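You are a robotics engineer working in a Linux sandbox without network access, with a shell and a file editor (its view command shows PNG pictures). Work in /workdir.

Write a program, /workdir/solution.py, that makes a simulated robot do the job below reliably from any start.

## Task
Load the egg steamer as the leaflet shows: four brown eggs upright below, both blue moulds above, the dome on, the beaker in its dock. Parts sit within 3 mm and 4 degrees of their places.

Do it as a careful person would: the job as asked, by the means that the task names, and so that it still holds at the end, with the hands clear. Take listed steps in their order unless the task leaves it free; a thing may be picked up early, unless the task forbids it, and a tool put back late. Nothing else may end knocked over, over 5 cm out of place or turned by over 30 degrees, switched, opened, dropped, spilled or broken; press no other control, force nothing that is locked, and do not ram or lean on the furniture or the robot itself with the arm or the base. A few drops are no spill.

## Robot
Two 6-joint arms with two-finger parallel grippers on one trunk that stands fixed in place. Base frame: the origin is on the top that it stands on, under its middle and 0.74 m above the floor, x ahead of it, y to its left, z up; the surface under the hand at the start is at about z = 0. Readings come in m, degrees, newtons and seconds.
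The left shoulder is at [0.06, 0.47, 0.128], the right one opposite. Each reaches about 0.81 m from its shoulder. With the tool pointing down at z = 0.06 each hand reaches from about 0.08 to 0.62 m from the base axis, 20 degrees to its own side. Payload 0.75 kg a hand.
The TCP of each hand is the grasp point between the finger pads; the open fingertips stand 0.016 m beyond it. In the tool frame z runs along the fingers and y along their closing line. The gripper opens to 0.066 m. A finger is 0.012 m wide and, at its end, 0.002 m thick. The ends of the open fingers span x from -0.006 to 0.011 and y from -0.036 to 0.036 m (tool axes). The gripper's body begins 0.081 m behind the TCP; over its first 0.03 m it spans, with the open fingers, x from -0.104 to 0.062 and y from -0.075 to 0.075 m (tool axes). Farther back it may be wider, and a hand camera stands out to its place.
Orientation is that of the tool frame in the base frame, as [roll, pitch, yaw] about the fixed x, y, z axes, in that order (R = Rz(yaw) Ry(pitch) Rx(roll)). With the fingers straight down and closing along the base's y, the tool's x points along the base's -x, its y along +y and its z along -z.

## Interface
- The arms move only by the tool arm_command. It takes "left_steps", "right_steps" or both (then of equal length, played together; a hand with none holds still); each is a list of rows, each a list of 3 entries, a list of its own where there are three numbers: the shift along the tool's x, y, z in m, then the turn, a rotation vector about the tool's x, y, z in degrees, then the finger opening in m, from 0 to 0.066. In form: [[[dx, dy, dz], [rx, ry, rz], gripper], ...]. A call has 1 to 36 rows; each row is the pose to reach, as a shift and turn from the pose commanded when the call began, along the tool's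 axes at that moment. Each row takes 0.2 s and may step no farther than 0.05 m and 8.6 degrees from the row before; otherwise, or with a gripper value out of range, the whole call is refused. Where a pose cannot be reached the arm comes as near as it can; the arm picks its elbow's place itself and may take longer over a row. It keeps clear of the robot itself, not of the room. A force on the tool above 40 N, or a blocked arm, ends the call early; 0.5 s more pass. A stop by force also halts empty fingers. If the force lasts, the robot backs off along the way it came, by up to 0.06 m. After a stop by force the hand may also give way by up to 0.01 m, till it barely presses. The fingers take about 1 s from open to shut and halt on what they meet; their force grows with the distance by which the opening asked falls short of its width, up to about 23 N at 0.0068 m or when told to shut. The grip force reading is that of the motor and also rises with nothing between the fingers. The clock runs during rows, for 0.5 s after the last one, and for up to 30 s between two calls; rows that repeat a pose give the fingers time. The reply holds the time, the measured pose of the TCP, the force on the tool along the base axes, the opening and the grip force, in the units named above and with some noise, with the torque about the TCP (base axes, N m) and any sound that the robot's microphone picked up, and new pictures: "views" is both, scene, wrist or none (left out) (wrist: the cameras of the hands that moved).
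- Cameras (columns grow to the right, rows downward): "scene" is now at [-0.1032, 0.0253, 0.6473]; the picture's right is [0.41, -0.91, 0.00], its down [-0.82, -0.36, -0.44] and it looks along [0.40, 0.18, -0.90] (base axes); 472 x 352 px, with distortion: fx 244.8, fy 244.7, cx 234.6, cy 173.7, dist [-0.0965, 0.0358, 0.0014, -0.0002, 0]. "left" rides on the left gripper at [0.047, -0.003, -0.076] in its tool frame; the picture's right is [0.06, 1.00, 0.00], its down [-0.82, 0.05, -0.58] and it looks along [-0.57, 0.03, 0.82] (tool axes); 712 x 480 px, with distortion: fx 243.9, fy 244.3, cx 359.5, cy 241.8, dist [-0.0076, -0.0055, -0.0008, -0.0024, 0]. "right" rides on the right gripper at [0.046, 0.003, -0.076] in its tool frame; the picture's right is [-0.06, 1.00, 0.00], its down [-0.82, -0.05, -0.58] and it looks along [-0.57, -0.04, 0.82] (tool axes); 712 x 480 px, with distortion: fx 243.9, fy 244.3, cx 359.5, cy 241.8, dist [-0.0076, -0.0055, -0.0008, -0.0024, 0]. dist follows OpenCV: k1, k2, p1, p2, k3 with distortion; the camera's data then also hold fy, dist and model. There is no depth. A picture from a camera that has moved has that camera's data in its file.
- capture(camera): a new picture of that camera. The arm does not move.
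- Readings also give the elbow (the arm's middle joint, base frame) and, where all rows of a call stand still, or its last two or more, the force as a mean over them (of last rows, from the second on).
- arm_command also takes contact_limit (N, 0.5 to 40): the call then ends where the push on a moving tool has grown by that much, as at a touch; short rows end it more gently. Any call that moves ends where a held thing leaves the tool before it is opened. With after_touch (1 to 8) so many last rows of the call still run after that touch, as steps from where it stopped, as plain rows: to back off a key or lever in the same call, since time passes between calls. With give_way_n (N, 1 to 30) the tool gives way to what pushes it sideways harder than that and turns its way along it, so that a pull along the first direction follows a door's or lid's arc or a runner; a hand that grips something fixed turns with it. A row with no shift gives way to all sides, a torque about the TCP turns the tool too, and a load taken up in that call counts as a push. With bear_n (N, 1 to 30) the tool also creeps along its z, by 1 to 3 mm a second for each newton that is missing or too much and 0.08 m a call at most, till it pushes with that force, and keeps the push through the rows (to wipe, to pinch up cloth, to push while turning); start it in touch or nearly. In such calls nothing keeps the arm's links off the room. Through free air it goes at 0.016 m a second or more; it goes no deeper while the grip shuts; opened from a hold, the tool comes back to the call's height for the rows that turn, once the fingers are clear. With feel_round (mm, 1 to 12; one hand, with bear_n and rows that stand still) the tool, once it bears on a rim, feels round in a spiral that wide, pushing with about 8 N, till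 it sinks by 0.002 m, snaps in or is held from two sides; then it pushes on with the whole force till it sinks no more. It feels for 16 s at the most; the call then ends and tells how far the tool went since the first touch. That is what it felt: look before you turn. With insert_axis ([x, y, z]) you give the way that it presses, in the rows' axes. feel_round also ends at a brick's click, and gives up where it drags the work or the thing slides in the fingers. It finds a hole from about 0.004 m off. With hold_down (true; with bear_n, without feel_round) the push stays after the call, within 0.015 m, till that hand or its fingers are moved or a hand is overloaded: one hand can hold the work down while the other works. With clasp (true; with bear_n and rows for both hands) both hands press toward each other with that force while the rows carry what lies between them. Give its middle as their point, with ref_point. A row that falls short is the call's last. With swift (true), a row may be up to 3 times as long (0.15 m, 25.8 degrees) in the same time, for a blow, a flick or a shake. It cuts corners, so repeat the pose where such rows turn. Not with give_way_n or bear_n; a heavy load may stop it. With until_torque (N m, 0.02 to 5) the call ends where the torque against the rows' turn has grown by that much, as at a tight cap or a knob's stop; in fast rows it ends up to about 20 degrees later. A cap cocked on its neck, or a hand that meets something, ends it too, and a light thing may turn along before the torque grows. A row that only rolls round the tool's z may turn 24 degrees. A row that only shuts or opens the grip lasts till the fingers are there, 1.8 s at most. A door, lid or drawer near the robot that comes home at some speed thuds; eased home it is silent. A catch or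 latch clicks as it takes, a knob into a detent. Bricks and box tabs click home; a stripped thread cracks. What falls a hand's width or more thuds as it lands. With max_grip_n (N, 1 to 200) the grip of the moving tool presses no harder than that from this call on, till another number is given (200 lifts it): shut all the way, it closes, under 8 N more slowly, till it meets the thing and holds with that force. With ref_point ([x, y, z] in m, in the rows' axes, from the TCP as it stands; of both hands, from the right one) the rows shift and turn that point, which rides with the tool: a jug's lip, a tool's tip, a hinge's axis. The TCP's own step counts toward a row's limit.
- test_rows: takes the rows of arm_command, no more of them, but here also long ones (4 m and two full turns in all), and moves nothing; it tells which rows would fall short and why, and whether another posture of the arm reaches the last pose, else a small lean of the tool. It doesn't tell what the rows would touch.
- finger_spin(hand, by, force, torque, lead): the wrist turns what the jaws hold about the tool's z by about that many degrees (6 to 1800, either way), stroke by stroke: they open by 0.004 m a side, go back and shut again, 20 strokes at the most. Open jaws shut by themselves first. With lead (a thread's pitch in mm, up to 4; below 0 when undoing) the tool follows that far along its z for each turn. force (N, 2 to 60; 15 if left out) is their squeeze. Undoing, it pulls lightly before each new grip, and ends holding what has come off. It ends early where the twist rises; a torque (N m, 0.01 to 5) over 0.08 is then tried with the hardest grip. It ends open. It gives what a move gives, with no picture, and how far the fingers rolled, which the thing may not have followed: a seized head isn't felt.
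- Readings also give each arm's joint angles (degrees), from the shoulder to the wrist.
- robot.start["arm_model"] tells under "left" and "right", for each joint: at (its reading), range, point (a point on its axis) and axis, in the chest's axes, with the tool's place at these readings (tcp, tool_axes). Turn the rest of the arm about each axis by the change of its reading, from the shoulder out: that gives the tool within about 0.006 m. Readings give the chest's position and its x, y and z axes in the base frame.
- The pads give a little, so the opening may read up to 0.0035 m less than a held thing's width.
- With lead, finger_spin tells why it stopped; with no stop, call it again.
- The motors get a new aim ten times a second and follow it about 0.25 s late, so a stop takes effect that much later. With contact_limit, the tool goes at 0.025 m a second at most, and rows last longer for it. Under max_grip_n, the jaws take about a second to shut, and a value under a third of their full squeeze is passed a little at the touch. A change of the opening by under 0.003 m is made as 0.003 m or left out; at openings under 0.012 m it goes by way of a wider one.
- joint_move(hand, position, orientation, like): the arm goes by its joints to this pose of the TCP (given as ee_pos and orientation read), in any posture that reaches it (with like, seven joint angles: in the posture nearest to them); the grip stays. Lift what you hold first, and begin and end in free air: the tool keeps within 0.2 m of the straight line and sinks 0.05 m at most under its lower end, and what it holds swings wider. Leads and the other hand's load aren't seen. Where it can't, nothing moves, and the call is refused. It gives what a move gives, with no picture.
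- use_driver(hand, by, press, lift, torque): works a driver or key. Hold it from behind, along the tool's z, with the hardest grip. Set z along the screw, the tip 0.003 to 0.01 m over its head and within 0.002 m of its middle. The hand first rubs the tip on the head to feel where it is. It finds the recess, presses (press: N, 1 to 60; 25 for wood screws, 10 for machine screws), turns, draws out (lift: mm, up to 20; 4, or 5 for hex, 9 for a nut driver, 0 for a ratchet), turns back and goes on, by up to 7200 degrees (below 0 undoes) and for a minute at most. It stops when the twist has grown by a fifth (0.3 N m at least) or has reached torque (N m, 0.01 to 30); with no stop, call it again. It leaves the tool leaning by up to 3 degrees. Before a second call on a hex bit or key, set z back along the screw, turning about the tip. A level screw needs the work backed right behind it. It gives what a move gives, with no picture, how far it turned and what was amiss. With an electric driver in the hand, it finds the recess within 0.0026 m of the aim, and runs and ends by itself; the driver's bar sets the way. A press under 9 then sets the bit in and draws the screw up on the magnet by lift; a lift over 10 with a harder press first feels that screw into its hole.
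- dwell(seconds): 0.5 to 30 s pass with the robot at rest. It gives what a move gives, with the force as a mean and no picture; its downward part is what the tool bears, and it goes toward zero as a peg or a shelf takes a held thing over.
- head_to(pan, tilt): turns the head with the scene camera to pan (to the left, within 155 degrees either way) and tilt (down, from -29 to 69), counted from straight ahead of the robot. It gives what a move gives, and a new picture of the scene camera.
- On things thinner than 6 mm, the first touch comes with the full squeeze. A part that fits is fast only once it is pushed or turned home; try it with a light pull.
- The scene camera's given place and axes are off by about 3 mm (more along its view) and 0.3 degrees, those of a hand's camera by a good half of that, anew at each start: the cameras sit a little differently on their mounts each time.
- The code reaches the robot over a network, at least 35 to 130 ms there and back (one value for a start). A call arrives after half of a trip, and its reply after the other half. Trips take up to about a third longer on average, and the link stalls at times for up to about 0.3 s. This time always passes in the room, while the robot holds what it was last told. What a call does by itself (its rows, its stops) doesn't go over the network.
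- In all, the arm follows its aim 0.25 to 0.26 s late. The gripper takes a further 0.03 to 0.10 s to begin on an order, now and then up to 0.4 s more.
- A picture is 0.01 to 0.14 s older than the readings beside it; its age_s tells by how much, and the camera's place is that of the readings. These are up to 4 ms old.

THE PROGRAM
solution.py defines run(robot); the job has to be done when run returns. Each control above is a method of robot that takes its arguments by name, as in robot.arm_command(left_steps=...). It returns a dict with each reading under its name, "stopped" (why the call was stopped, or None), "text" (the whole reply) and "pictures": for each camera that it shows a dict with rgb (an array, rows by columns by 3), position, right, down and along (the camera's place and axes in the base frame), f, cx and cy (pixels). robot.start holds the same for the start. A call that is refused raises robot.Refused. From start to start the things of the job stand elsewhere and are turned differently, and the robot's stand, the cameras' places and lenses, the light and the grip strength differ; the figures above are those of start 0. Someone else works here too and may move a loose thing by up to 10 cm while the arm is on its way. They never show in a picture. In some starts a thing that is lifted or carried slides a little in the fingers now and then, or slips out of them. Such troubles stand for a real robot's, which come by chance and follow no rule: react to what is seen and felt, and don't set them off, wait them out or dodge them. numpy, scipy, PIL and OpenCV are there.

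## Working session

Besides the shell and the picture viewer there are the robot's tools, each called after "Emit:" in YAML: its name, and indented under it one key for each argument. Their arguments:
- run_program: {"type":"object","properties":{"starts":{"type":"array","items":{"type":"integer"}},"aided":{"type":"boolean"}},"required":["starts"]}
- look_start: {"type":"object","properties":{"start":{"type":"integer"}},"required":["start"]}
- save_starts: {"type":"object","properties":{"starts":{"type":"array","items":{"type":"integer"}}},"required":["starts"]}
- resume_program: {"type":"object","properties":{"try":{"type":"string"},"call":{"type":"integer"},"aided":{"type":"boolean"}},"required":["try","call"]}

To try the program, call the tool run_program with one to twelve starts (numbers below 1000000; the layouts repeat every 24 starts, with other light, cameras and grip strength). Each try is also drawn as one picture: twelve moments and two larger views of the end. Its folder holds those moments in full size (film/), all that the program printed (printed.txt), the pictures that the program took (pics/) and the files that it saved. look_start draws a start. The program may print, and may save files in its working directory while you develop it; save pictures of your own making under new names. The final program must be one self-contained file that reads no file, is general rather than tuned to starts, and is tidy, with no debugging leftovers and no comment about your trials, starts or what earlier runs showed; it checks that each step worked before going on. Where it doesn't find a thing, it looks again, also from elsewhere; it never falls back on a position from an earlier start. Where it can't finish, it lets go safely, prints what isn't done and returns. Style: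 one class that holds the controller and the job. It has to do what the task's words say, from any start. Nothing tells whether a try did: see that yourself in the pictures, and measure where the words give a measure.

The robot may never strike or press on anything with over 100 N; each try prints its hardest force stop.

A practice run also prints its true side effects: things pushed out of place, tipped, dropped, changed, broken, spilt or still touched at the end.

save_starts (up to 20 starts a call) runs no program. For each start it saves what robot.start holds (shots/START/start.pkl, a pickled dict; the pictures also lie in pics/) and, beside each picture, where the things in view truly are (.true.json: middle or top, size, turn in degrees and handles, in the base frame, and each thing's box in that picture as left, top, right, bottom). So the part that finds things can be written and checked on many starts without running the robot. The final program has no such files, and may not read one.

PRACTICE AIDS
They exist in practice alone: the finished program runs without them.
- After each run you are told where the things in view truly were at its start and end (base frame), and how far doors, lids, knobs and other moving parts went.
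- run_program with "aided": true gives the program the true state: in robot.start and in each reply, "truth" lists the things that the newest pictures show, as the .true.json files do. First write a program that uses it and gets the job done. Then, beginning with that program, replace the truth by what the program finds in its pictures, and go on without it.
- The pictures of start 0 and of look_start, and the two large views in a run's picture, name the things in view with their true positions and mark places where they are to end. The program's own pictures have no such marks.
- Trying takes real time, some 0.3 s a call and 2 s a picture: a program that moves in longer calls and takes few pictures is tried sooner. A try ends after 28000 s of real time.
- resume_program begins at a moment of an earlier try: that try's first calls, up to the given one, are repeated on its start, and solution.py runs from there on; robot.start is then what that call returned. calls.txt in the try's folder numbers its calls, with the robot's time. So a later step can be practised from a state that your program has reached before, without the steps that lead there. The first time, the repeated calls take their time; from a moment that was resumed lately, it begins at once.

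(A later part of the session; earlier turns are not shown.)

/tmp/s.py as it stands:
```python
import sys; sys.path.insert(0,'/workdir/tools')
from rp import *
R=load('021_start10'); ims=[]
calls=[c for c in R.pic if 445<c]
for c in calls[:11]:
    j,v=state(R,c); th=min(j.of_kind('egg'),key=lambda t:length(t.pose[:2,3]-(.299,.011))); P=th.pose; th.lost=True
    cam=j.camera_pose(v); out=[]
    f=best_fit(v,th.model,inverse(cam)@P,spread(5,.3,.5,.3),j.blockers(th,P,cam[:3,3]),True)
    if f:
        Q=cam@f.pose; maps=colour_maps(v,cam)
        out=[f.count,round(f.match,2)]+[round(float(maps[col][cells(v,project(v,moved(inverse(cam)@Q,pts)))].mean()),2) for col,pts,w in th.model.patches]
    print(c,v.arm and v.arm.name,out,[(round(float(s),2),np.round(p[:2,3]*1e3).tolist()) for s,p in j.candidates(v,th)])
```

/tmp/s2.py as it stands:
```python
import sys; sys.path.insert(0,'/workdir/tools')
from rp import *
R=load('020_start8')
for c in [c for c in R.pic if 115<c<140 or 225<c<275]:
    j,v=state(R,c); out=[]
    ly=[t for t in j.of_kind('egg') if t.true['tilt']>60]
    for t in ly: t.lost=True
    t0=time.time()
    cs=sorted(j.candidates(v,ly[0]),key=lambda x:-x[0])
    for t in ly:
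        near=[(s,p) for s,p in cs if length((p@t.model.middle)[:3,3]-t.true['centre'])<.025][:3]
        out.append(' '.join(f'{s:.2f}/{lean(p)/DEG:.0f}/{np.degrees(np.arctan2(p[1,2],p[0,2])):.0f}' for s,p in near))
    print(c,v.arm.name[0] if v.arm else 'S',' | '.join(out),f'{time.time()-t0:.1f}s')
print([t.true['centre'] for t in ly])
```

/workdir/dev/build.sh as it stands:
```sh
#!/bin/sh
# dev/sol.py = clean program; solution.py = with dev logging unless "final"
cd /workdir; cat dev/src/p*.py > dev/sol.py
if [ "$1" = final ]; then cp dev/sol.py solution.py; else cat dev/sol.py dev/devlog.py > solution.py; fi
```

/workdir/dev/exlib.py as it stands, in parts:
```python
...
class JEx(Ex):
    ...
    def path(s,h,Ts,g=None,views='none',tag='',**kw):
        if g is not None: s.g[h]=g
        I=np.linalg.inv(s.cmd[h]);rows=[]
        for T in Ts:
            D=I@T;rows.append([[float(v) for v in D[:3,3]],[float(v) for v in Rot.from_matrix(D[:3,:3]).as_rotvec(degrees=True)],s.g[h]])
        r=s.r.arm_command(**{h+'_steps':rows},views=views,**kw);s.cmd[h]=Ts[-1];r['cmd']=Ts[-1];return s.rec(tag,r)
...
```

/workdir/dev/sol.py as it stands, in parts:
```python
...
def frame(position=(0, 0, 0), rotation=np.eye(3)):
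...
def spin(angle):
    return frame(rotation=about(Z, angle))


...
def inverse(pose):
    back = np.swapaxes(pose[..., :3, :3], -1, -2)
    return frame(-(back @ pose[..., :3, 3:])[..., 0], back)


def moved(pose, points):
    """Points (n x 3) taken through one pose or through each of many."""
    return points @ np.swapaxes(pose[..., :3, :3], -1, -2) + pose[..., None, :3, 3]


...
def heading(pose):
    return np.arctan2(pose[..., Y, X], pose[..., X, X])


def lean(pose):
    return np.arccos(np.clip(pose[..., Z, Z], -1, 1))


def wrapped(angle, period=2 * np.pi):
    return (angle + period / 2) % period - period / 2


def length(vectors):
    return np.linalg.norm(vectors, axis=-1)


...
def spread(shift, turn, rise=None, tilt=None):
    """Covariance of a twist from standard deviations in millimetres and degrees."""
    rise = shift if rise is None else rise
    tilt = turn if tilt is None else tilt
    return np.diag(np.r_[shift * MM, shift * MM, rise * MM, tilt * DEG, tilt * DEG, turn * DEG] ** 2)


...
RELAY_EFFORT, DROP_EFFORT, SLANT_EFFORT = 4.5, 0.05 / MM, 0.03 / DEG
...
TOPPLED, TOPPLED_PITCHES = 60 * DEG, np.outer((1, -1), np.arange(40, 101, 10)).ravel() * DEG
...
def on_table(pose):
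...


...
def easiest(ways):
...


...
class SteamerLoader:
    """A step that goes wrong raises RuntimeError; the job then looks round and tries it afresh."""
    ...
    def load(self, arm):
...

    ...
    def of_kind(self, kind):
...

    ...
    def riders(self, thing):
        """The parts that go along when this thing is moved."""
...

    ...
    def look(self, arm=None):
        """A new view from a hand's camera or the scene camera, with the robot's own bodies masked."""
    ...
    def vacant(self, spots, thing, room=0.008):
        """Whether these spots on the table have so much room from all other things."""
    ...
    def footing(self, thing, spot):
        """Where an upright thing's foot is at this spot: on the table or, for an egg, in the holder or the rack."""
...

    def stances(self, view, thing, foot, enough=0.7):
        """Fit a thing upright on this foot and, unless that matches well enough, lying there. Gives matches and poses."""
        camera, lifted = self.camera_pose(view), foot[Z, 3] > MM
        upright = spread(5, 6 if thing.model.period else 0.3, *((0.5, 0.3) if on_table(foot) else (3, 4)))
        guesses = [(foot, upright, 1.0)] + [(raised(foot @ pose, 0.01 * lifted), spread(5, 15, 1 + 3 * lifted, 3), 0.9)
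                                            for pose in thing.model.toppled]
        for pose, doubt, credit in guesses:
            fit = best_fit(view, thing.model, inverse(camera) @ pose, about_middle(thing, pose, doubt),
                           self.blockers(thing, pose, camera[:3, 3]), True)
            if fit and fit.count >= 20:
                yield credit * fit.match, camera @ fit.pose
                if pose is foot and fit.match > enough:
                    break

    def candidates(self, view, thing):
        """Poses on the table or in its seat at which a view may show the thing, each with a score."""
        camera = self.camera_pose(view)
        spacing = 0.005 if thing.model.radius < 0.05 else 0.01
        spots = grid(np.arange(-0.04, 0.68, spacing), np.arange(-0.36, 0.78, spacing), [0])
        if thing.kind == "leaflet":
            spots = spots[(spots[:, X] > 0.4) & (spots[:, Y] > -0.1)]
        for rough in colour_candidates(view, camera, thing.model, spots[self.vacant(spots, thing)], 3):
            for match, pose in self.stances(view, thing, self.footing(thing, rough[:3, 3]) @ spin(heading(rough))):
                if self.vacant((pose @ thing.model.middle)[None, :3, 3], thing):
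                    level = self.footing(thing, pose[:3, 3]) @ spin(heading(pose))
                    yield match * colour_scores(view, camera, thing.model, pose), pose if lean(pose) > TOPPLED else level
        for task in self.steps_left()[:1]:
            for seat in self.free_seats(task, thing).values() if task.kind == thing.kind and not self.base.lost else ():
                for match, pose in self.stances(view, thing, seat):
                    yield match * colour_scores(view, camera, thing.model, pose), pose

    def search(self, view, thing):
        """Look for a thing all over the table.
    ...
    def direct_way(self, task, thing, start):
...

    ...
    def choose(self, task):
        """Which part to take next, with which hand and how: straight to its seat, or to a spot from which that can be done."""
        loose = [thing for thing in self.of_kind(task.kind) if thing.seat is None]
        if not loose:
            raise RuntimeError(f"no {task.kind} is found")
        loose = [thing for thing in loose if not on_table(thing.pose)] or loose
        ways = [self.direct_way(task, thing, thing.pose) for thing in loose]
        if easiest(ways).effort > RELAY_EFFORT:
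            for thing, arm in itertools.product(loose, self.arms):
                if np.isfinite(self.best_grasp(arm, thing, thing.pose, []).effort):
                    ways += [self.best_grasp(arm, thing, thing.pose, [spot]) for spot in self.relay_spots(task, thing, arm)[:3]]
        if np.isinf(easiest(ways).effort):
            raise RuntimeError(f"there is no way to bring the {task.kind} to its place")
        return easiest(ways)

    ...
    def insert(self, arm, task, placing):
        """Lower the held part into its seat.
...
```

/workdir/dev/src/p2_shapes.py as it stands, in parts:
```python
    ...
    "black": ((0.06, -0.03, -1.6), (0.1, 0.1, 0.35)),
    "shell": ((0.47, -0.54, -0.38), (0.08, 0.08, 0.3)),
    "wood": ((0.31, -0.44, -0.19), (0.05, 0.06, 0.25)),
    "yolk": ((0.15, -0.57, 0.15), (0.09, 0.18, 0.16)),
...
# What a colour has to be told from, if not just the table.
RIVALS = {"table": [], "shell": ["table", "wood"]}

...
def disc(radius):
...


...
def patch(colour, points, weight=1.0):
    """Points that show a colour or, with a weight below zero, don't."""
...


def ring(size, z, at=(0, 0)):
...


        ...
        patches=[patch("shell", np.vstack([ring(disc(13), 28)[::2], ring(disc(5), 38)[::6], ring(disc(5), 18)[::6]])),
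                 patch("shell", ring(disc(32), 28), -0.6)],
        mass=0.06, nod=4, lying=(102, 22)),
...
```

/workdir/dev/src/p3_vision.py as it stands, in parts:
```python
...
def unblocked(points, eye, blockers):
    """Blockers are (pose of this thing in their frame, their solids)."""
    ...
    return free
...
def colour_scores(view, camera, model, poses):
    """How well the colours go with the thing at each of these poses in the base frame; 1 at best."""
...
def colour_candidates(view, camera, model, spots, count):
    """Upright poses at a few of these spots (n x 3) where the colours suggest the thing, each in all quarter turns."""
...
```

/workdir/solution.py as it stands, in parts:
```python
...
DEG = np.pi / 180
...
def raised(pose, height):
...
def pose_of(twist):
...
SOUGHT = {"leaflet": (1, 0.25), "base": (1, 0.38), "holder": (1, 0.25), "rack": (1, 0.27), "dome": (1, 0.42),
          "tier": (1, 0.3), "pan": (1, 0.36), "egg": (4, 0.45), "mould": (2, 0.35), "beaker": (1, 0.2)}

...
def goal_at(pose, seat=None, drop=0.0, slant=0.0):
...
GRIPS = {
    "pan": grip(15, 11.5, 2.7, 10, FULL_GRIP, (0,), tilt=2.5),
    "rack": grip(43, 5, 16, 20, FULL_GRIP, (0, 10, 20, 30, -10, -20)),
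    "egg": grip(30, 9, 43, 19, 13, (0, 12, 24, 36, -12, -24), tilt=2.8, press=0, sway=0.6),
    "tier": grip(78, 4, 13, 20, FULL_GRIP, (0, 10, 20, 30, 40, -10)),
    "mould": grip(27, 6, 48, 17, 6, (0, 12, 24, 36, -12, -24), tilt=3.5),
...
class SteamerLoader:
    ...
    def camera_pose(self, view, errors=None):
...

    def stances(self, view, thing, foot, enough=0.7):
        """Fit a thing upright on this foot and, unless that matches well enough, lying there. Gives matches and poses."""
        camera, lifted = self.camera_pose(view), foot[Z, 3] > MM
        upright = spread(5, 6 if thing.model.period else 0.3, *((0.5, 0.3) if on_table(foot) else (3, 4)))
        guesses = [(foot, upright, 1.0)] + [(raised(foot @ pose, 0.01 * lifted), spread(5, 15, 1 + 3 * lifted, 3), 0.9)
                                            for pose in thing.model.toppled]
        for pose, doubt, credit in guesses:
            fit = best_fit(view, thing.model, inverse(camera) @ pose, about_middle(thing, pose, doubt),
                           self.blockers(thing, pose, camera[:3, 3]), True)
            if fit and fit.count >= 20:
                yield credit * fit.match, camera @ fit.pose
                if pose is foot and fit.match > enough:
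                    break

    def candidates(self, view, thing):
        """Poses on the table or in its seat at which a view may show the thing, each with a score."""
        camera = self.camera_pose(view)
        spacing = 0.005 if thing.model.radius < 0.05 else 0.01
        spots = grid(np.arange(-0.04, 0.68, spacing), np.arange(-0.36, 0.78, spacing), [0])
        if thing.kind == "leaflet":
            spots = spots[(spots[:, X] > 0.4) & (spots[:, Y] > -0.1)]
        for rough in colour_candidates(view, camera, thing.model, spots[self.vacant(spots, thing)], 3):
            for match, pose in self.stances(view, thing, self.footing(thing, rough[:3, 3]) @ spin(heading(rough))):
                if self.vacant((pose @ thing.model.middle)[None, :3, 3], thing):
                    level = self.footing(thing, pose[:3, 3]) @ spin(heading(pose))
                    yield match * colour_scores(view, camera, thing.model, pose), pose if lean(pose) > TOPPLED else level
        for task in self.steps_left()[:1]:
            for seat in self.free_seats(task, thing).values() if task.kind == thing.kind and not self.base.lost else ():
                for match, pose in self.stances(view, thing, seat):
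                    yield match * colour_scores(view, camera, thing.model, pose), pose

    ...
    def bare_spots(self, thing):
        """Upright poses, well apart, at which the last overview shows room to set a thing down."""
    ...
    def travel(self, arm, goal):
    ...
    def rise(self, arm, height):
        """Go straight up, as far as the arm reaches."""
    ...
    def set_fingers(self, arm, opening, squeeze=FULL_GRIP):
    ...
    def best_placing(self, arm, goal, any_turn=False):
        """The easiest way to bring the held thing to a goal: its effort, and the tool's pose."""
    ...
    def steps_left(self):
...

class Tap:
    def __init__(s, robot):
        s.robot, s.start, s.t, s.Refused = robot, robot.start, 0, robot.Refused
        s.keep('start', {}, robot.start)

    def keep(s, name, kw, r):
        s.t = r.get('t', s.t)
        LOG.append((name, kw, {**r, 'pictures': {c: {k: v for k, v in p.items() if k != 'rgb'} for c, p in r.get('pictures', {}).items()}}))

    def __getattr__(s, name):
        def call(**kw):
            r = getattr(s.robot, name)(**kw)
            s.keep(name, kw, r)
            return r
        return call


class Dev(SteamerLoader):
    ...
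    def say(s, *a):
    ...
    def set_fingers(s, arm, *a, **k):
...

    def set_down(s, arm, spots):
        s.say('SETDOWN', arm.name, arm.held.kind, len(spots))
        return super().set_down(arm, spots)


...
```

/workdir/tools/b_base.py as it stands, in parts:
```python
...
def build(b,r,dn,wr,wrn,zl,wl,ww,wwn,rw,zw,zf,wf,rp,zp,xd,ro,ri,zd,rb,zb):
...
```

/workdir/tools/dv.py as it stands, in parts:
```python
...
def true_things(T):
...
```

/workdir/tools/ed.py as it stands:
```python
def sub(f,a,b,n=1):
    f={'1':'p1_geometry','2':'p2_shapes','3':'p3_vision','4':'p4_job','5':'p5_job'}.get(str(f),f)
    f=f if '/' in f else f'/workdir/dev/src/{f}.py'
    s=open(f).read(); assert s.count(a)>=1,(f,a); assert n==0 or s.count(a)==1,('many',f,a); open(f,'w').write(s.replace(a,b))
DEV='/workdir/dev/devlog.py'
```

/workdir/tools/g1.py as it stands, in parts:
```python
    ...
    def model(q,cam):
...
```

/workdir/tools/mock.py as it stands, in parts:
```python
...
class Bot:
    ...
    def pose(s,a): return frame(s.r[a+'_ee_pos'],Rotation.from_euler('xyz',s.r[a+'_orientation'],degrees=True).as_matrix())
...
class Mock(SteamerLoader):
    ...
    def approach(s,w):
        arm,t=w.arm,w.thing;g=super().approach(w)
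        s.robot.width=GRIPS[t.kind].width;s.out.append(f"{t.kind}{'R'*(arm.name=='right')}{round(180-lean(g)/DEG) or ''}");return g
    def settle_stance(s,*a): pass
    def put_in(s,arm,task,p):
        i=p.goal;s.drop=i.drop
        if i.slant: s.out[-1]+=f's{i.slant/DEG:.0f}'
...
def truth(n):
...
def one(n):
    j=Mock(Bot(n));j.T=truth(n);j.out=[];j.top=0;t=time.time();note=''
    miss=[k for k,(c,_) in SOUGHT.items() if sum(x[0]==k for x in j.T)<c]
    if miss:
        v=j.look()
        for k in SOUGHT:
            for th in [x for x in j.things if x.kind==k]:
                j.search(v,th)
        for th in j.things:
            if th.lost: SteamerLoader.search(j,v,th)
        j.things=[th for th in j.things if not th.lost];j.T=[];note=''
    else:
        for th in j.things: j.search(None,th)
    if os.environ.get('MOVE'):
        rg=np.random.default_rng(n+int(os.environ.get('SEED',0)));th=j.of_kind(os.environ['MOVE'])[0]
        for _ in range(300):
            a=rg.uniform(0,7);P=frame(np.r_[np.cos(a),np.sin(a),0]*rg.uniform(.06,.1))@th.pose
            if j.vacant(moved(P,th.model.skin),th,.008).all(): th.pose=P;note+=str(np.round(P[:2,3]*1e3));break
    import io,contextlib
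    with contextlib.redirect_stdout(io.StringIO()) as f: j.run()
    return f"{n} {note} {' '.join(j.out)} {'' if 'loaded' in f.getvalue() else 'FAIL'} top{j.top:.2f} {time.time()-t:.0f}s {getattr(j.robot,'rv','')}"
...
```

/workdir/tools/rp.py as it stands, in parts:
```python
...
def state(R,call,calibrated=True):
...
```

View /workdir/v/a.png

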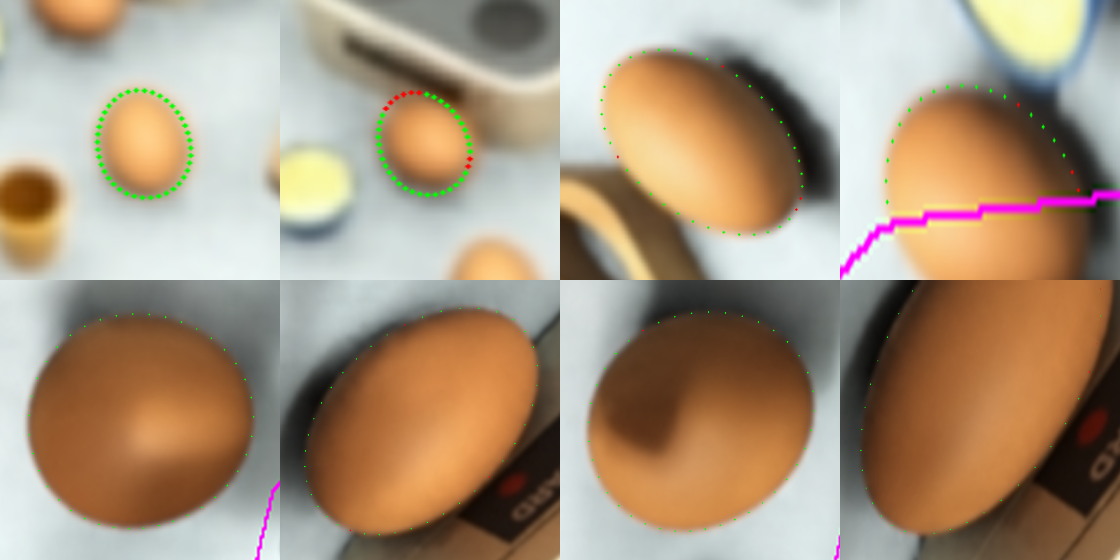

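```bash
cd /workdir; cat > /tmp/e4.py <<'E'
import sys; sys.path.insert(0,'/workdir/tools')
from ed import *
sub(2,'''    "wood": ((0.31''','''    "brown": ((0.47, -0.54, -0.38), (0.08, 0.08, 0.3)),
    "wood": ((0.31''')
sub(2,'"shell": ((0.47, -0.54, -0.38), (0.08, 0.08, 0.3)),','"shell": ((0.45, -0.52, -0.3), (0.09, 0.09, 0.35)),')
sub(2,'"shell": ["table", "wood"]','"brown": ["table", "wood"]')
sub(2,'patch("shell", ring(disc(32), 28), -0.6)','patch("brown", ring(disc(32), 28), -0.6)')
sub(4,'''                if self.vacant((pose @ thing.model.middle)[None, :3, 3], thing):
                    level = self.footing(thing, pose[:3, 3]) @ spin(heading(pose))
                    yield match * colour_scores(view, camera, thing.model, pose), pose if lean(pose) > TOPPLED else level
''','''                spot = (pose @ thing.model.middle)[:3, 3]
                if self.vacant(spot[None], thing):
                    level = self.footing(thing, spot) @ spin(heading(pose))
                    score = match * colour_scores(view, camera, thing.model, np.stack([pose, level])).max()
                    yield score, pose if lean(pose) > TOPPLED else level
''')
E
python3 /tmp/e4.py; dev/build.sh; cat > tools/t_find.py <<'E'
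"""search on start pictures: found vs truth, scores and the best false score"""
from dv import *
from multiprocessing import Pool
class R:
    Refused=Exception
    def __init__(s,st): s.start=st
    def capture(s,camera): return s.start
def one(n):
    st=pickle.load(open(f'/workdir/shots/{n}/start.pkl','rb'));j=SteamerLoader(R(st));v=j.look()
    T=json.load(open(f'/workdir/shots/{n}/pics/000_scene.true.json'));T=true_things(T if isinstance(T,list) else T['things']);out=[]
    for t in j.things:
        cs=list(j.candidates(v,t));j.search(v,t)
        if t.kind in sys.argv[1].split(','):
            d=lambda p:min([length((p@t.model.middle-P@t.model.middle)[:2,3]) for k,P in T if k==t.kind] or [9])
            good=max([s for s,p in cs if d(p)<.015],default=0);bad=max([s for s,p in cs if d(p)>.025],default=0)
            out.append(f"{good:.2f}/{bad:.2f}"+('-' if t.lost else '!' if d(t.pose)>.015 else '')+'L'*bool(not t.lost and lean(t.pose)>1))
    return f"{n} {' '.join(out)}"
if __name__=='__main__':
    with Pool(2) as P: print(*P.map(one,range(28)),sep='\n')
E
python3 tools/t_find.py egg,beaker | paste - - ; python3 /tmp/s2.py | head -4;  python3 /tmp/s.py | grep None | cut -c1-150
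```

```text
0 0.91/0.00 0.90/0.00 0.89/0.00 0.62/0.19 0.31/0.09	1 0.94/0.00 0.91/0.00 0.82/0.00 0.70/0.00 0.38/0.13
2 0.92/0.00 0.91/0.00 0.89/0.15 0.56/0.15 0.32/0.11L	3 0.92/0.00 0.93/0.00 0.92/0.19 0.91/0.21 0.37/0.10
4 0.94/0.00 0.90/0.00 0.89/0.00 0.65/0.25 0.28/0.06L	5 0.94/0.00 0.91/0.00 0.64/0.00 0.52/0.15 0.30/0.15
6 0.94/0.00 0.93/0.00 0.40/0.26- 0.40/0.26- 0.42/0.22	7 0.82/0.00 0.73/0.15 0.61/0.15 0.48/0.15 0.36/0.12
8 0.82/0.00 0.82/0.00 0.81/0.00 0.68/0.00 0.39/0.17	9 0.88/0.00 0.85/0.23 0.83/0.23 0.69/0.23 0.34/0.10L
10 0.95/0.00 0.95/0.00 0.80/0.11 0.47/0.24 0.48/0.17	11 0.88/0.00 0.87/0.00 0.84/0.15 0.82/0.15 0.37/0.16L
12 0.87/0.00 0.82/0.00 0.82/0.00 0.71/0.21 0.39/0.11	13 0.87/0.00 0.83/0.00 0.81/0.20 0.80/0.21 0.37/0.10
14 0.91/0.00 0.88/0.00 0.88/0.16 0.69/0.23 0.42/0.11	15 0.94/0.00 0.93/0.00 0.92/0.19 0.90/0.19 0.41/0.15
16 0.95/0.00 0.94/0.00 0.94/0.14 0.57/0.23 0.29/0.17	17 0.94/0.00 0.94/0.00 0.84/0.14 0.75/0.22 0.47/0.11
18 0.93/0.00 0.93/0.00 0.72/0.18 0.47/0.18 0.48/0.10	19 0.94/0.00 0.94/0.00 0.92/0.13 0.42/0.22- 0.40/0.12
20 0.91/0.00 0.89/0.00 0.81/0.18 0.64/0.18 0.37/0.17	21 0.96/0.00 0.93/0.00 0.92/0.14 0.44/0.19- 0.40/0.10
22 0.92/0.00 0.79/0.00 0.59/0.00L 0.54/0.25 0.41/0.12	23 0.91/0.00 0.86/0.00 0.79/0.00 0.53/0.00 0.36/0.10
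24 0.91/0.00 0.89/0.00 0.83/0.00 0.62/0.20 0.33/0.14	25 0.87/0.00 0.87/0.00 0.82/0.00 0.65/0.00 0.45/0.09
26 0.94/0.00 0.92/0.00 0.89/0.14 0.34/0.24- 0.33/0.07	27 0.88/0.00 0.87/0.00 0.84/0.18 0.80/0.20 0.33/0.05
116 S 0.56/0/0 | 0.78/101/57 0.71/103/62 0.71/103/61 0.6s
118 S 0.64/102/-141 0.63/101/-140 0.63/101/-143 | 0.65/99/52 0.62/104/64 0.62/101/131 0.9s
120 l  |  1.6s
122 l  | 0.60/96/-112 0.60/102/-110 0.59/96/-112 1.5s
455 None [32, 0.57, 0.87, 0.21] [(0.46, [297.0, 13.0]), (0.48, [275.0, 27.0]), (0.41, [281.0, -7.0]), (0.42, [282.0, -9.0]), (0.38, [306.0, -18.0]), (
456 None [32, 0.57, 0.88, 0.2] [(0.5, [297.0, 13.0]), (0.5, [275.0, 26.0]), (0.48, [280.0, -7.0]), (0.43, [281.0, -8.0]), (0.42, [307.0, -18.0]), (0.3
```

```bash
cd /workdir; cat > /tmp/e5.py <<'E'
import sys; sys.path.insert(0,'/workdir/tools')
from ed import *
sub(4,'"egg": (4, 0.45)','"egg": (4, 0.33)')
sub(4,"def stances(self, view, thing, foot, enough=0.7):","def stances(self, view, thing, foot, enough):")
sub(4,'''        """Poses on the table or in its seat at which a view may show the thing, each with a score."""
        camera = self.camera_pose(view)
''','''        """Poses on the table or in its seat at which a view may show the thing, each with a score."""
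        camera, enough = self.camera_pose(view), 0.7 if self.tries else 0.0
''')
sub(4,"@ spin(heading(rough))):","@ spin(heading(rough)), enough):")
sub(4,"self.stances(view, thing, seat):","self.stances(view, thing, seat, enough):")
sub(DEV,"class Tap:","""import os
DROP, STOP = {}, None   # HOOKS
SEED = int(os.getcwd().split('start')[-1]) if 'start' in os.getcwd() else 0


class Tap:""")
sub(DEV,"""    def set_down(s, arm, spots):""","""    def steps_left(s):
        left = super().steps_left()
        return [] if left and left[0].kind == STOP else left

    def settle_stance(s, view, thing):
        P = thing.pose
        super().settle_stance(view, thing)
        if thing.pose is not P:
            s.say('STANCE TAKE', thing.kind, round(lean(P) / DEG), '->', round(lean(thing.pose) / DEG), round(np.arctan2(thing.pose[1, 2], thing.pose[0, 2]) / DEG), s.truth(thing))

    def deliver(s, arm, task):
        thing = arm.held
        if DROP.get(thing.kind) and not getattr(thing, 'dropped', 0):
            DROP[thing.kind] -= 1
            thing.dropped = 1
            rg = np.random.default_rng(SEED * 10 + DROP[thing.kind])
            spots = [p for p in s.bare_spots(thing) if p[0, 3] < 0.33] + [thing.taken_from]
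            for i in rg.permutation(len(spots)):
                a = rg.uniform(0, 7)
                tilt = pose_of([0, 0, 0, 0.4 * np.cos(a), 0.4 * np.sin(a), 0]) if thing.model.toppled else pose_of([0, 0, 0, 0.15 * np.cos(a), 0.15 * np.sin(a), 0])
                pl = s.best_placing(arm, goal_at(raised(spots[i], 0.02 if thing.model.toppled else 0.04) @ tilt), True)
                if pl.effort < 3:
                    s.travel(arm, pl.tool)
                    s.set_fingers(arm, GRIPS[thing.kind].width + 0.02)
                    s.robot.dwell(seconds=1)
                    s.rise(arm, 0.05)
                    raise RuntimeError('DEV drop')
        super().deliver(arm, task)

    def set_down(s, arm, spots):""")
E
python3 /tmp/e5.py; cat > dev/hook.sh <<'E'
#!/bin/sh
# hook.sh "{'egg':2}" "'tier'"
cd /workdir; dev/build.sh; sed -i "s/^DROP, STOP = .*# HOOKS/DROP, STOP = $1, ${2:-None}/" solution.py; grep -n "^DROP, STOP" solution.py
E
chmod +x dev/hook.sh; dev/hook.sh "{'egg':2}" "'tier'"; python3 tools/mock.py 3 15 | cut -c1-200
```

```text
1781:DROP, STOP = {'egg':2}, 'tier'
3  pan(1.8) rack egg egg egg12 egg36(2.0) tier30 mould mould dome beaker20d12(2.3)  top0.23 17s 
15  pan(1.9) rack egg egg egg24 egg36(2.1) tier40 mould mould12 dome beakerR30d0  top0.23 21s 
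```

Emit:
run_program:
  starts: [13,14]
  aided: true

```text
start 13: the program ran to its end; ended at 385 s after 151 calls; force stops 0; side effects: none; picture: runs/023_start13/film.png
truly, at the start (base frame, m): egg steamer base middle [0.384, 0.135, 0.031], turned -90.0 degrees; water pan middle [0.28, 0.34, 0.01], turned -91.0 degrees; egg rack middle [0.427, 0.327, 0.025], turned -92.0 degrees; brown egg middle [0.16, 0.138, 0.028], turned 56.0 degrees; brown egg middle [0.091, 0.13, 0.028], turned 174.0 degrees; brown egg middle [0.154, 0.215, 0.028], turned -139.0 degrees; brown egg middle [0.138, -0.091, 0.028], turned 19.0 degrees; upper tier middle [0.416, -0.072, 0.045], turned -99.0 degrees; blue egg bite mould middle [0.229, 0.212, 0.015], turned -89.0 degrees; blue egg bite mould middle [0.241, 0.118, 0.015], turned -92.0 degrees; steamer dome middle [0.383, 0.517, 0.034], turned -44.0 degrees; water beaker middle [0.237, 0.052, 0.03], turned -109.0 degrees; wooden egg holder middle [0.265, -0.055, 0.01], turned -90.0 degrees; leaflet middle [0.613, 0.165, 0.133], turned -88.0 degrees; waffle iron top middle [0.344, -0.24, 0.012], turned -90.0 degrees; lamp cap middle [0.205, -0.38, 0.008], turned -90.0 degrees
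truly, at the end (base frame, m): egg steamer base middle [0.355, 0.146, 0.031], turned -91.0 degrees; water pan middle [0.355, 0.17, 0.038], turned -91.0 degrees; egg rack middle [0.356, 0.168, 0.075], turned -91.0 degrees; brown egg middle [0.16, 0.138, 0.028], turned 56.0 degrees; brown egg middle [0.091, 0.13, 0.028], turned 174.0 degrees; brown egg middle [0.18, -0.077, 0.022], turned -165.0 degrees; brown egg middle [0.138, -0.091, 0.028], turned 19.0 degrees; upper tier middle [0.416, -0.072, 0.045], turned -99.0 degrees; blue egg bite mould middle [0.229, 0.212, 0.015], turned -89.0 degrees; blue egg bite mould middle [0.241, 0.118, 0.015], turned -92.0 degrees; steamer dome middle [0.383, 0.517, 0.034], turned -44.0 degrees; water beaker middle [0.237, 0.052, 0.03], turned -109.0 degrees; clamp knob middle [0.21, -0.5, 0.011], turned -90.0 degrees; pin cap middle [0.205, -0.44, 0.009], turned -90.0 degrees; lamp cap middle [0.205, -0.38, 0.008], turned -90.0 degrees; lower waffle plate middle [0.305, -0.405, 0.006], turned -90.0 degrees
Trouble: DEV drop
Trouble: there is no way to bring the egg to its place
Trouble: there is no way to bring the egg to its place
Trouble: the rack isn't found
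Trouble: there is no way to bring the egg to its place
Trouble: there is no way to bring the egg to its place
Trouble: there is no way to bring the egg to its place
Trouble: there is no way to bring the egg to its place
Trouble: there is no way to bring the egg to its place
Trouble: there is no way to bring the egg to its place
Trouble: there is no way to bring the egg to its place
Trouble: the rack isn't found
Not done: egg, tier, mould, dome, beaker.
cpu 133.200174148 calls 152 pictures 68

start 14: the program ran to its end; ended at 448 s after 167 calls; force stops 0; side effects: none; picture: runs/023_start14/film.png
truly, at the start (base frame, m): egg steamer base middle [0.379, 0.23, 0.031], turned -93.0 degrees; water pan middle [0.259, 0.434, 0.01], turned -103.0 degrees; egg rack middle [0.416, 0.444, 0.025], turned -88.0 degrees; brown egg middle [0.128, 0.307, 0.028], turned -29.0 degrees; brown egg middle [0.165, 0.126, 0.028], turned 6.0 degrees; brown egg middle [0.259, 0.252, 0.028], turned 95.0 degrees; brown egg middle [0.079, 0.106, 0.028], turned 23.0 degrees; upper tier middle [0.409, 0.03, 0.045], turned -92.0 degrees; blue egg bite mould middle [0.23, 0.315, 0.015], turned -90.0 degrees; blue egg bite mould middle [0.194, -0.1, 0.015], turned 8.0 degrees; steamer dome middle [0.295, 0.623, 0.034], turned 89.0 degrees; water beaker middle [0.235, 0.163, 0.03], turned -97.0 degrees; waffle iron base middle [0.382, -0.49, 0.045], turned -90.0 degrees; leaflet middle [0.619, -0.46, 0.133], turned -90.0 degrees; upper waffle plate middle [0.44, -0.305, 0.023], turned -90.0 degrees; lower waffle plate middle [0.305, -0.305, 0.006], turned -90.0 degrees
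truly, at the end (base frame, m): egg steamer base middle [0.379, 0.23, 0.031], turned -93.0 degrees; water pan middle [0.379, 0.251, 0.038], turned -92.0 degrees; egg rack middle [0.38, 0.252, 0.075], turned -93.0 degrees; brown egg middle [0.128, 0.307, 0.028], turned -29.0 degrees; brown egg middle [0.165, 0.126, 0.028], turned 6.0 degrees; brown egg middle [0.219, 0.264, 0.022], turned 60.0 degrees; brown egg middle [0.092, 0.214, 0.022], turned -15.0 degrees; upper tier middle [0.409, 0.03, 0.045], turned -92.0 degrees; blue egg bite mould middle [0.23, 0.316, 0.015], turned -89.0 degrees; blue egg bite mould middle [0.194, -0.1, 0.015], turned 8.0 degrees; steamer dome middle [0.295, 0.623, 0.034], turned 89.0 degrees; water beaker middle [0.235, 0.163, 0.03], turned -97.0 degrees; clamp knob middle [0.21, -0.4, 0.011], turned -90.0 degrees; waffle iron base middle [0.382, -0.49, 0.045], turned -90.0 degrees; pin cap middle [0.205, -0.34, 0.009], turned -90.0 degrees; drip tray middle [0.267, -0.64, 0.01], turned -90.0 degrees
Trouble: the egg isn't where it was
Trouble: DEV drop
Trouble: DEV drop
Trouble: the rack isn't found
Trouble: the egg isn't where it was
Trouble: there is no way to bring the egg to its place
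Trouble: there is no way to bring the egg to its place
Trouble: there is no way to bring the egg to its place
Trouble: there is no way to bring the egg to its place
Trouble: there is no way to bring the egg to its place
Trouble: there is no way to bring the egg to its place
Trouble: there is no way to bring the egg to its place
Not done: egg, tier, mould, dome, beaker.
cpu 179.652484464 calls 168 pictures 72
```

```bash
cd /workdir; for s in 13 14; do echo == $s; awk '/DEV drop/{f=1} f' runs/023_start$s/trace.txt | grep -E "TROUBLE|STANCE|MISFIT|search S (egg|base|rack)|see l egg|CHOOSE" | sed 's/  */ /g; s/\[ /[/g; s/ \]/]/g' | cut -c1-150 | head -24; done
```

```text
== 13
[74 t134] TROUBLE DEV drop
[75 t134] search S egg True [178.1 -48.1 27.4] 94 [0.3, 0.29, 0.29]
[86 t169] TROUBLE there is no way to bring the egg to its place
[87 t169] TROUBLE there is no way to bring the egg to its place
[88 t169] search S base False [358. 171.7 -0.1] -90 [0.14, 0.1, 0.1]
[88 t169] search S egg True [141.1 -90.2 0.] 0 [0.92, 0.9, 0.68]
[88 t169] search S egg True [92.1 131.9 0.] 0 [0.92, 0.9, 0.02]
[88 t169] search S egg True [161.6 139.8 0.] 0 [0.9, 0.02]
[88 t169] search S egg False [173.6 -50.9 25.5] 104 [0.19, 0.14, 0.02]
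[90 t184] search S base False [357.9 171.6 -0.1] -90 [0.14, 0.11, 0.1]
[90 t184] search S egg True [169.1 -51.5 27.] 117 [0.5, 0.48, 0.47]
[94 t198] see l egg True n37 m0.94 s2 [2. -3.8 -7.7 2.8 0. 0.3] | true [138. -91. 28.] tilt 0 est-true [2.9 0.6 -0.]
[94 t198] see l egg True n31 m0.94 s3 [-0.8 -3.6 -4.7 -2.5 1.8 0.] | true [91. 130. 28.] tilt 0 est-true [1.3 0.2 0.]
[94 t198] see l egg True n40 m0.94 s2 [0.6 -2.1 -5.4 -0.1 -0.5 0.] | true [160. 138. 28.] tilt 0 est-true [1.2 0.2 0.]
[94 t198] see l egg True n39 m0.84 s2 [6.1 2.5 4.8 4.3 -5.6 -0.2] | true [180. -77. 22.] tilt 95 est-true [3. 1.3 0.2]
[96 t206] see l egg True n25 m0.94 s4 [1.9 -4.6 -8.6 5. -0.1 -0.] | true [160. 138. 28.] tilt 0 est-true [1.2 0.1 -0.]
[112 t252] TROUBLE the rack isn't found
[113 t252] search S base False [358. 171.5 -0.1] -90 [0.12, 0.11, 0.09]
[115 t261] search S base True [352.8 173.7 0.] -87 [0.28, 0.16, 0.13]
[115 t261] TROUBLE there is no way to bring the egg to its place
[116 t261] TROUBLE there is no way to bring the egg to its place
[117 t261] TROUBLE there is no way to bring the egg to its place
[118 t261] search S base True [352.2 173.9 0.] -87 [0.29, 0.14, 0.13]
[118 t261] search S egg True [92.4 130.8 0.] 0 [0.9, 0.87, 0.64]
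== 14
[75 t140] TROUBLE DEV drop
[76 t140] search S egg False [88.9 171.4 97.4] 87 [0.24, 0.22, 0.22]
[78 t150] search S egg True [87.8 213.7 0.] 0 [0.71, 0.24, 0.21]
[78 t150] CHOOSE egg left 0.45 cpu 1.6
[80 t160] see l egg True n40 m0.98 s5 [2.9 0.4 -1.9 0.5 -0.3 0.4] | true [259. 252. 28.] tilt 0 est-true [-0.7 1. -0.]
[82 t163] see l egg True n40 m0.98 s2 [1.2 -0.1 -2. 0.2 -0.1 -0.5] | true [259. 252. 28.] tilt 0 est-true [-0.6 0.9 -0.]
[86 t168] see l egg* True n24 m0.92 s1 [0.3 0.7 -0.7 0.6 0.7 0.2] | true [259. 252. 57.] tilt 0 est-true [-0.8 0.9 -0.1]
[90 t176] TROUBLE DEV drop
[91 t176] search S base False [380.2 253.1 -0.] -93 [0.16, 0.16, 0.14]
[91 t176] search S egg True [127.4 307.6 0.] 0 [0.92, 0.92, 0.71]
[91 t176] search S egg True [165.1 126.1 0.] 0 [0.92, 0.71, 0.69]
[91 t176] search S egg True [89. 214.1 0.] 0 [0.71, 0.69, 0.69]
[91 t176] search S egg True [191.1 273.2 26.7] 164 [0.69, 0.69, 0.69]
[93 t191] search S base False [380.3 253.2 -0.] -93 [0.21, 0.19, 0.14]
[95 t197] see l egg True n29 m0.71 s20 [22.9 2.1 2.7 11.4 -6.7 -3.2] | true [219. 264. 22.] tilt 95 est-true [-1.9 -0.2 -0.2]
[97 t201] see l egg True n40 m0.98 s0 [0.7 1.5 -3.6 0.1 0.2 0.4] | true [128. 307. 28.] tilt 0 est-true [-0.2 0.1 -0.]
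[97 t201] see l egg True n40 m0.96 s1 [0.5 -1.1 -5.5 -0. 1.1 -0.4] | true [165. 126. 28.] tilt 0 est-true [0.3 -0.4 -0.]
[97 t201] see l egg False n32 m0.40 s2 [-1.2 0.9 5.8 4.6 3.4 0.2] | true [92. 214. 22.] tilt 105 est-true [-2.8 -4.2 6.]
[97 t201] see l egg True n34 m0.77 s4 [-3.1 -1.4 0.8 -2.3 0.4 -1.1] | true [219. 264. 22.] tilt 95 est-true [-1.3 -0. 0.9]
[99 t209] see l egg True n40 m0.96 s3 [0.7 -0.5 -4.4 2.1 0.6 1.3] | true [128. 307. 28.] tilt 0 est-true [0.1 0. -0.]
[99 t209] see l egg True n21 m0.94 s2 [1.3 -4. -3.5 3. 0.8 -0.9] | true [165. 126. 28.] tilt 0 est-true [0.5 -0.8 0.]
[99 t209] see l egg True n40 m0.91 s0 [-1.1 -0.4 -2.3 -0.1 3.5 0.3] | true [92. 214. 22.] tilt 105 est-true [0.3 -1. 0.2]
[99 t209] see l egg True n32 m0.77 s7 [4.7 2.9 2.2 7.6 -2.2 0.3] | true [219. 264. 22.] tilt 95 est-true [-0.7 0. -0.5]
[113 t247] see l egg True n40 m0.95 s1 [2.5 -0.8 1.6 -0.6 -2.8 -1.3] | true [92. 214. 22.] tilt 105 est-true [0.9 -0.4 0.5]
```

```bash
cd /workdir; cat > /tmp/e6.py <<'E'
import sys; sys.path.insert(0,'/workdir/tools')
from ed import *
sub(5,"""        loose = [thing for thing in loose if not on_table(thing.pose)] or loose
        ways = [self.direct_way(task, thing, thing.pose) for thing in loose]
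        if easiest(ways).effort > RELAY_EFFORT:
""","""        ways = [self.direct_way(task, thing, thing.pose) for thing in loose]
        amiss = [way for way in ways if not on_table(way.thing.pose) and np.isfinite(way.effort)]
        if amiss:
            return easiest(amiss)
        if easiest(ways).effort > RELAY_EFFORT:
""")
sub(5,'''straight to its seat, or to a spot from which that can be done."""''','''straight to its seat, or to a spot from which that can be done.

        Parts that sit badly or have toppled come first, while there is the most room for them.
        """''')
sub(4,"""    def candidates(self, view, thing):""","""    def looks_of(self, thing, eye):
        \"\"\"A thing's shape, with the colours that it and the parts in it show to an eye.\"\"\"
        parts = [(np.eye(4), thing)] + [(rider.on_base, rider) for rider in self.riders(thing)]
        patches, eye = [], moved(inverse(thing.pose), eye[None])[0]
        for pose, part in parts:
            blockers = [(inverse(place), other.model.blocks) for place, other in parts if other is not part]
            for colour, points, weight in part.model.patches:
                shown = unblocked(moved(pose, points), eye, blockers)
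                if shown.any() and (weight > 0 or part is thing):
                    patches.append((colour, moved(pose, points[shown]), weight * shown.mean()))
        return Record(**{**vars(thing.model), "patches": patches})

    def candidates(self, view, thing):""")
sub(4,"""        for rough in colour_candidates(view, camera, thing.model, spots""","""        looks = self.looks_of(thing, camera[:3, 3])
        for rough in colour_candidates(view, camera, looks, spots""")
sub(4,"colour_scores(view, camera, thing.model, ","colour_scores(view, camera, looks, ",0)
sub(4,"spread(5, 15, 1 + 3 * lifted, 3)","spread(5, 15, 1 + 3 * lifted, 5)")
sub('/workdir/tools/mock.py',"""    import io,contextlib
""","""    if os.environ.get('LYING'):
        kind=os.environ['LYING'];rg=np.random.default_rng(n+int(os.environ.get('SEED',0)));th=j.of_kind(kind)[rg.integers(len(j.of_kind(kind)))]
        for _ in range(300):
            c=np.array([rg.uniform(.08,.33),rg.uniform(-.1,.45),0])
            if j.vacant(c[None],th,.029).all() and length(c[:2]-(.06,.47))>.17: break
        h=rg.uniform(0,7);th.pose=frame(c)@spin(h)@th.model.toppled[0];th.fresh=False;note+=f'{np.round(c[:2]*1e3)} {np.degrees(wrapped(h)):.0f}'
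        if kind=='egg': j.steps_left=lambda:[t for t in SteamerLoader.steps_left(j) if t.kind in('pan','rack','egg')]
    sol.TRIES=4
    import io,contextlib
""")
sub('/workdir/tools/mock.py',"    def settle_stance(s,*a): pass\n","""    def settle_stance(s,*a): pass
    def lose(s,t): pass
""")
sub('/workdir/tools/mock.py',"{round(180-lean(g)/DEG) or ''}","{round(180-lean(t.pose@g)/DEG) or ''}{'L'*bool(lean(t.pose)>1)}")
E
python3 /tmp/e6.py; dev/build.sh; cat > /tmp/s4.py <<'E'
import sys; sys.path.insert(0,'/workdir/tools')
from rp import *
from multiprocessing import Pool
def one(run):
    R=load(run); out=[]
    cs=[c for c in R.pic if 'scene' in R.pic[c]]
    for c in cs[1::2][:8]:
        j,v=state(R,c); b=j.base; P=b.pose
        for t in j.things:
            if t is not b and not t.lost and t.kind!='holder' and length(t.pose[:2,3]-P[:2,3])<.07 and t.pose[2,3]>.02: t.seat=0; t.on_base=inverse(P)@t.pose
        j.lose(b); b.pose=frame((.05,-.06,0))@P
        cs_=list(j.candidates(v,b)); d=lambda p:length(p[:2,3]-P[:2,3])<.012 and abs(wrapped(heading(p)-heading(P)))<.2
        out.append(f"{len(j.riders(b))}:{max([s for s,p in cs_ if d(p)],default=0):.2f}/{max([s for s,p in cs_ if not d(p)],default=0):.2f}")
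    return run+' '+' '.join(out)
with Pool(2) as P: print(*P.map(one,[f'021_start{n}' for n in (3,4,6,7,9,11,12)]+['020_start8']),sep='\n')
E
python3 /tmp/s4.py; LYING=egg python3 tools/mock.py | sed 's/pan[^ ]* rack//' | cut -c1-170
```

```text
021_start3 1:0.00/0.29 3:0.00/0.14 4:0.37/0.25 4:0.43/0.36 5:0.42/0.27 6:0.43/0.37 7:0.46/0.22 9:0.32/0.17
021_start4 1:0.00/0.34 3:0.37/0.17 5:0.45/0.27 7:0.28/0.21 7:0.34/0.17 9:0.29/0.18 10:0.33/0.19
021_start6 1:0.00/0.23 2:0.33/0.24 4:0.31/0.21 5:0.34/0.20 7:0.29/0.17 9:0.27/0.15 10:0.00/0.16
021_start7 0:0.66/0.55 1:0.00/0.31 3:0.00/0.14 5:0.46/0.30 6:0.40/0.32 6:0.40/0.32 6:0.40/0.33 6:0.39/0.31
021_start9 1:0.00/0.22 2:0.46/0.30 3:0.46/0.26 4:0.44/0.31 6:0.29/0.23 7:0.37/0.18 9:0.31/0.17 10:0.39/0.25
021_start11 1:0.00/0.24 3:0.49/0.23 5:0.30/0.20 6:0.45/0.37 8:0.32/0.13 10:0.39/0.15
021_start12 1:0.00/0.22 3:0.44/0.19 5:0.38/0.18 5:0.36/0.27 7:0.28/0.17 7:0.43/0.17 9:0.39/0.18
020_start8 0:0.00/0.27 2:0.32/0.22 2:0.27/0.16 3:0.30/0.13 4:0.31/0.23 4:0.00/0.09 4:0.00/0.09 4:0.00/0.15
0 [ 88. 301.] 70  egg12Ls45(2.8) egg21 egg egg12 egg  top0.16 20s 
1 [182. 202.] 11  egg12Ls45(2.9) egg21 egg egg egg  top0.19 21s 
2 [103. 230.] -68  egg12Ls45(3.5) egg21 egg egg12 egg24  top0.18 18s 
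3 [188. 163.] 64  egg32Ls45(2.0) egg21 egg egg egg12  top0.16 19s 
4 [174. 341.] 70  egg2Ls45(3.5) egg21 egg egg egg24  top0.21 18s 
5 [176. 125.] 18  egg12Ls45(2.8) egg21 egg egg egg  top0.16 19s 
6 [166. 103.] 150  egg22Ls45(2.2) egg21 egg egg egg12  top0.16 17s 
7 [136.  65.] -10  egg22Ls45(2.2) egg21 egg egg egg  top0.21 20s 
8 [178. 141.] 149  egg22Ls45(2.2) egg21 egg egg egg  top0.17 19s 
9 [152. 232.] -48  egg12Ls45(3.5) egg21 egg egg egg12  top0.19 20s 
10 [114. 279.] -22  egg egg egg32Ls45(2.5) egg13(2.0) egg  top0.17 16s 
11 [205. 231.] 12  egg egg egg12 [there is no way to bring the egg to its place] FAIL top0.16 12s 
12 [125.  92.] 92  egg egg egg24 [there is no way to bring the egg to its place] FAIL top0.16 9s 
13 [145. -58.] 20  egg32Ls45(2.0) egg9(1.8) egg egg egg  top0.17 18s 
14 [170. 287.] -15  egg12Ls45(3.6) egg21 egg egg egg  top0.16 21s 
15 [ 91. 214.] 59  egg22Ls45(2.2) egg21 egg egg egg24  top0.16 22s 
16 [167. 242.] 9  egg22Ls45(2.7) egg21 egg egg12 egg24  top0.16 18s 
17 [172.  18.] 155  egg22Ls45(2.2) egg21 egg egg egg  top0.16 23s 
18 [239. -31.] -109  egg2Ls45(4.1) egg21 egg egg egg  top0.19 22s 
19 [95. 71.] -72  egg32Ls45(2.0) egg9(1.8) egg egg egg24  top0.16 18s 
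20 [211. 125.] 29  egg egg egg [there is no way to bring the egg to its place] FAIL top0.19 15s 
21 [102. 247.] 33  egg22Ls45(2.2) egg21 egg egg egg24  top0.16 20s 
22 [130. -51.] -98  egg2Ls45(4.1) egg21 egg egg12 egg24  top0.17 17s 
23 [108. 259.] -18  egg22Ls45(2.6) egg9(1.7) egg egg12 egg24  top0.18 16s 
```

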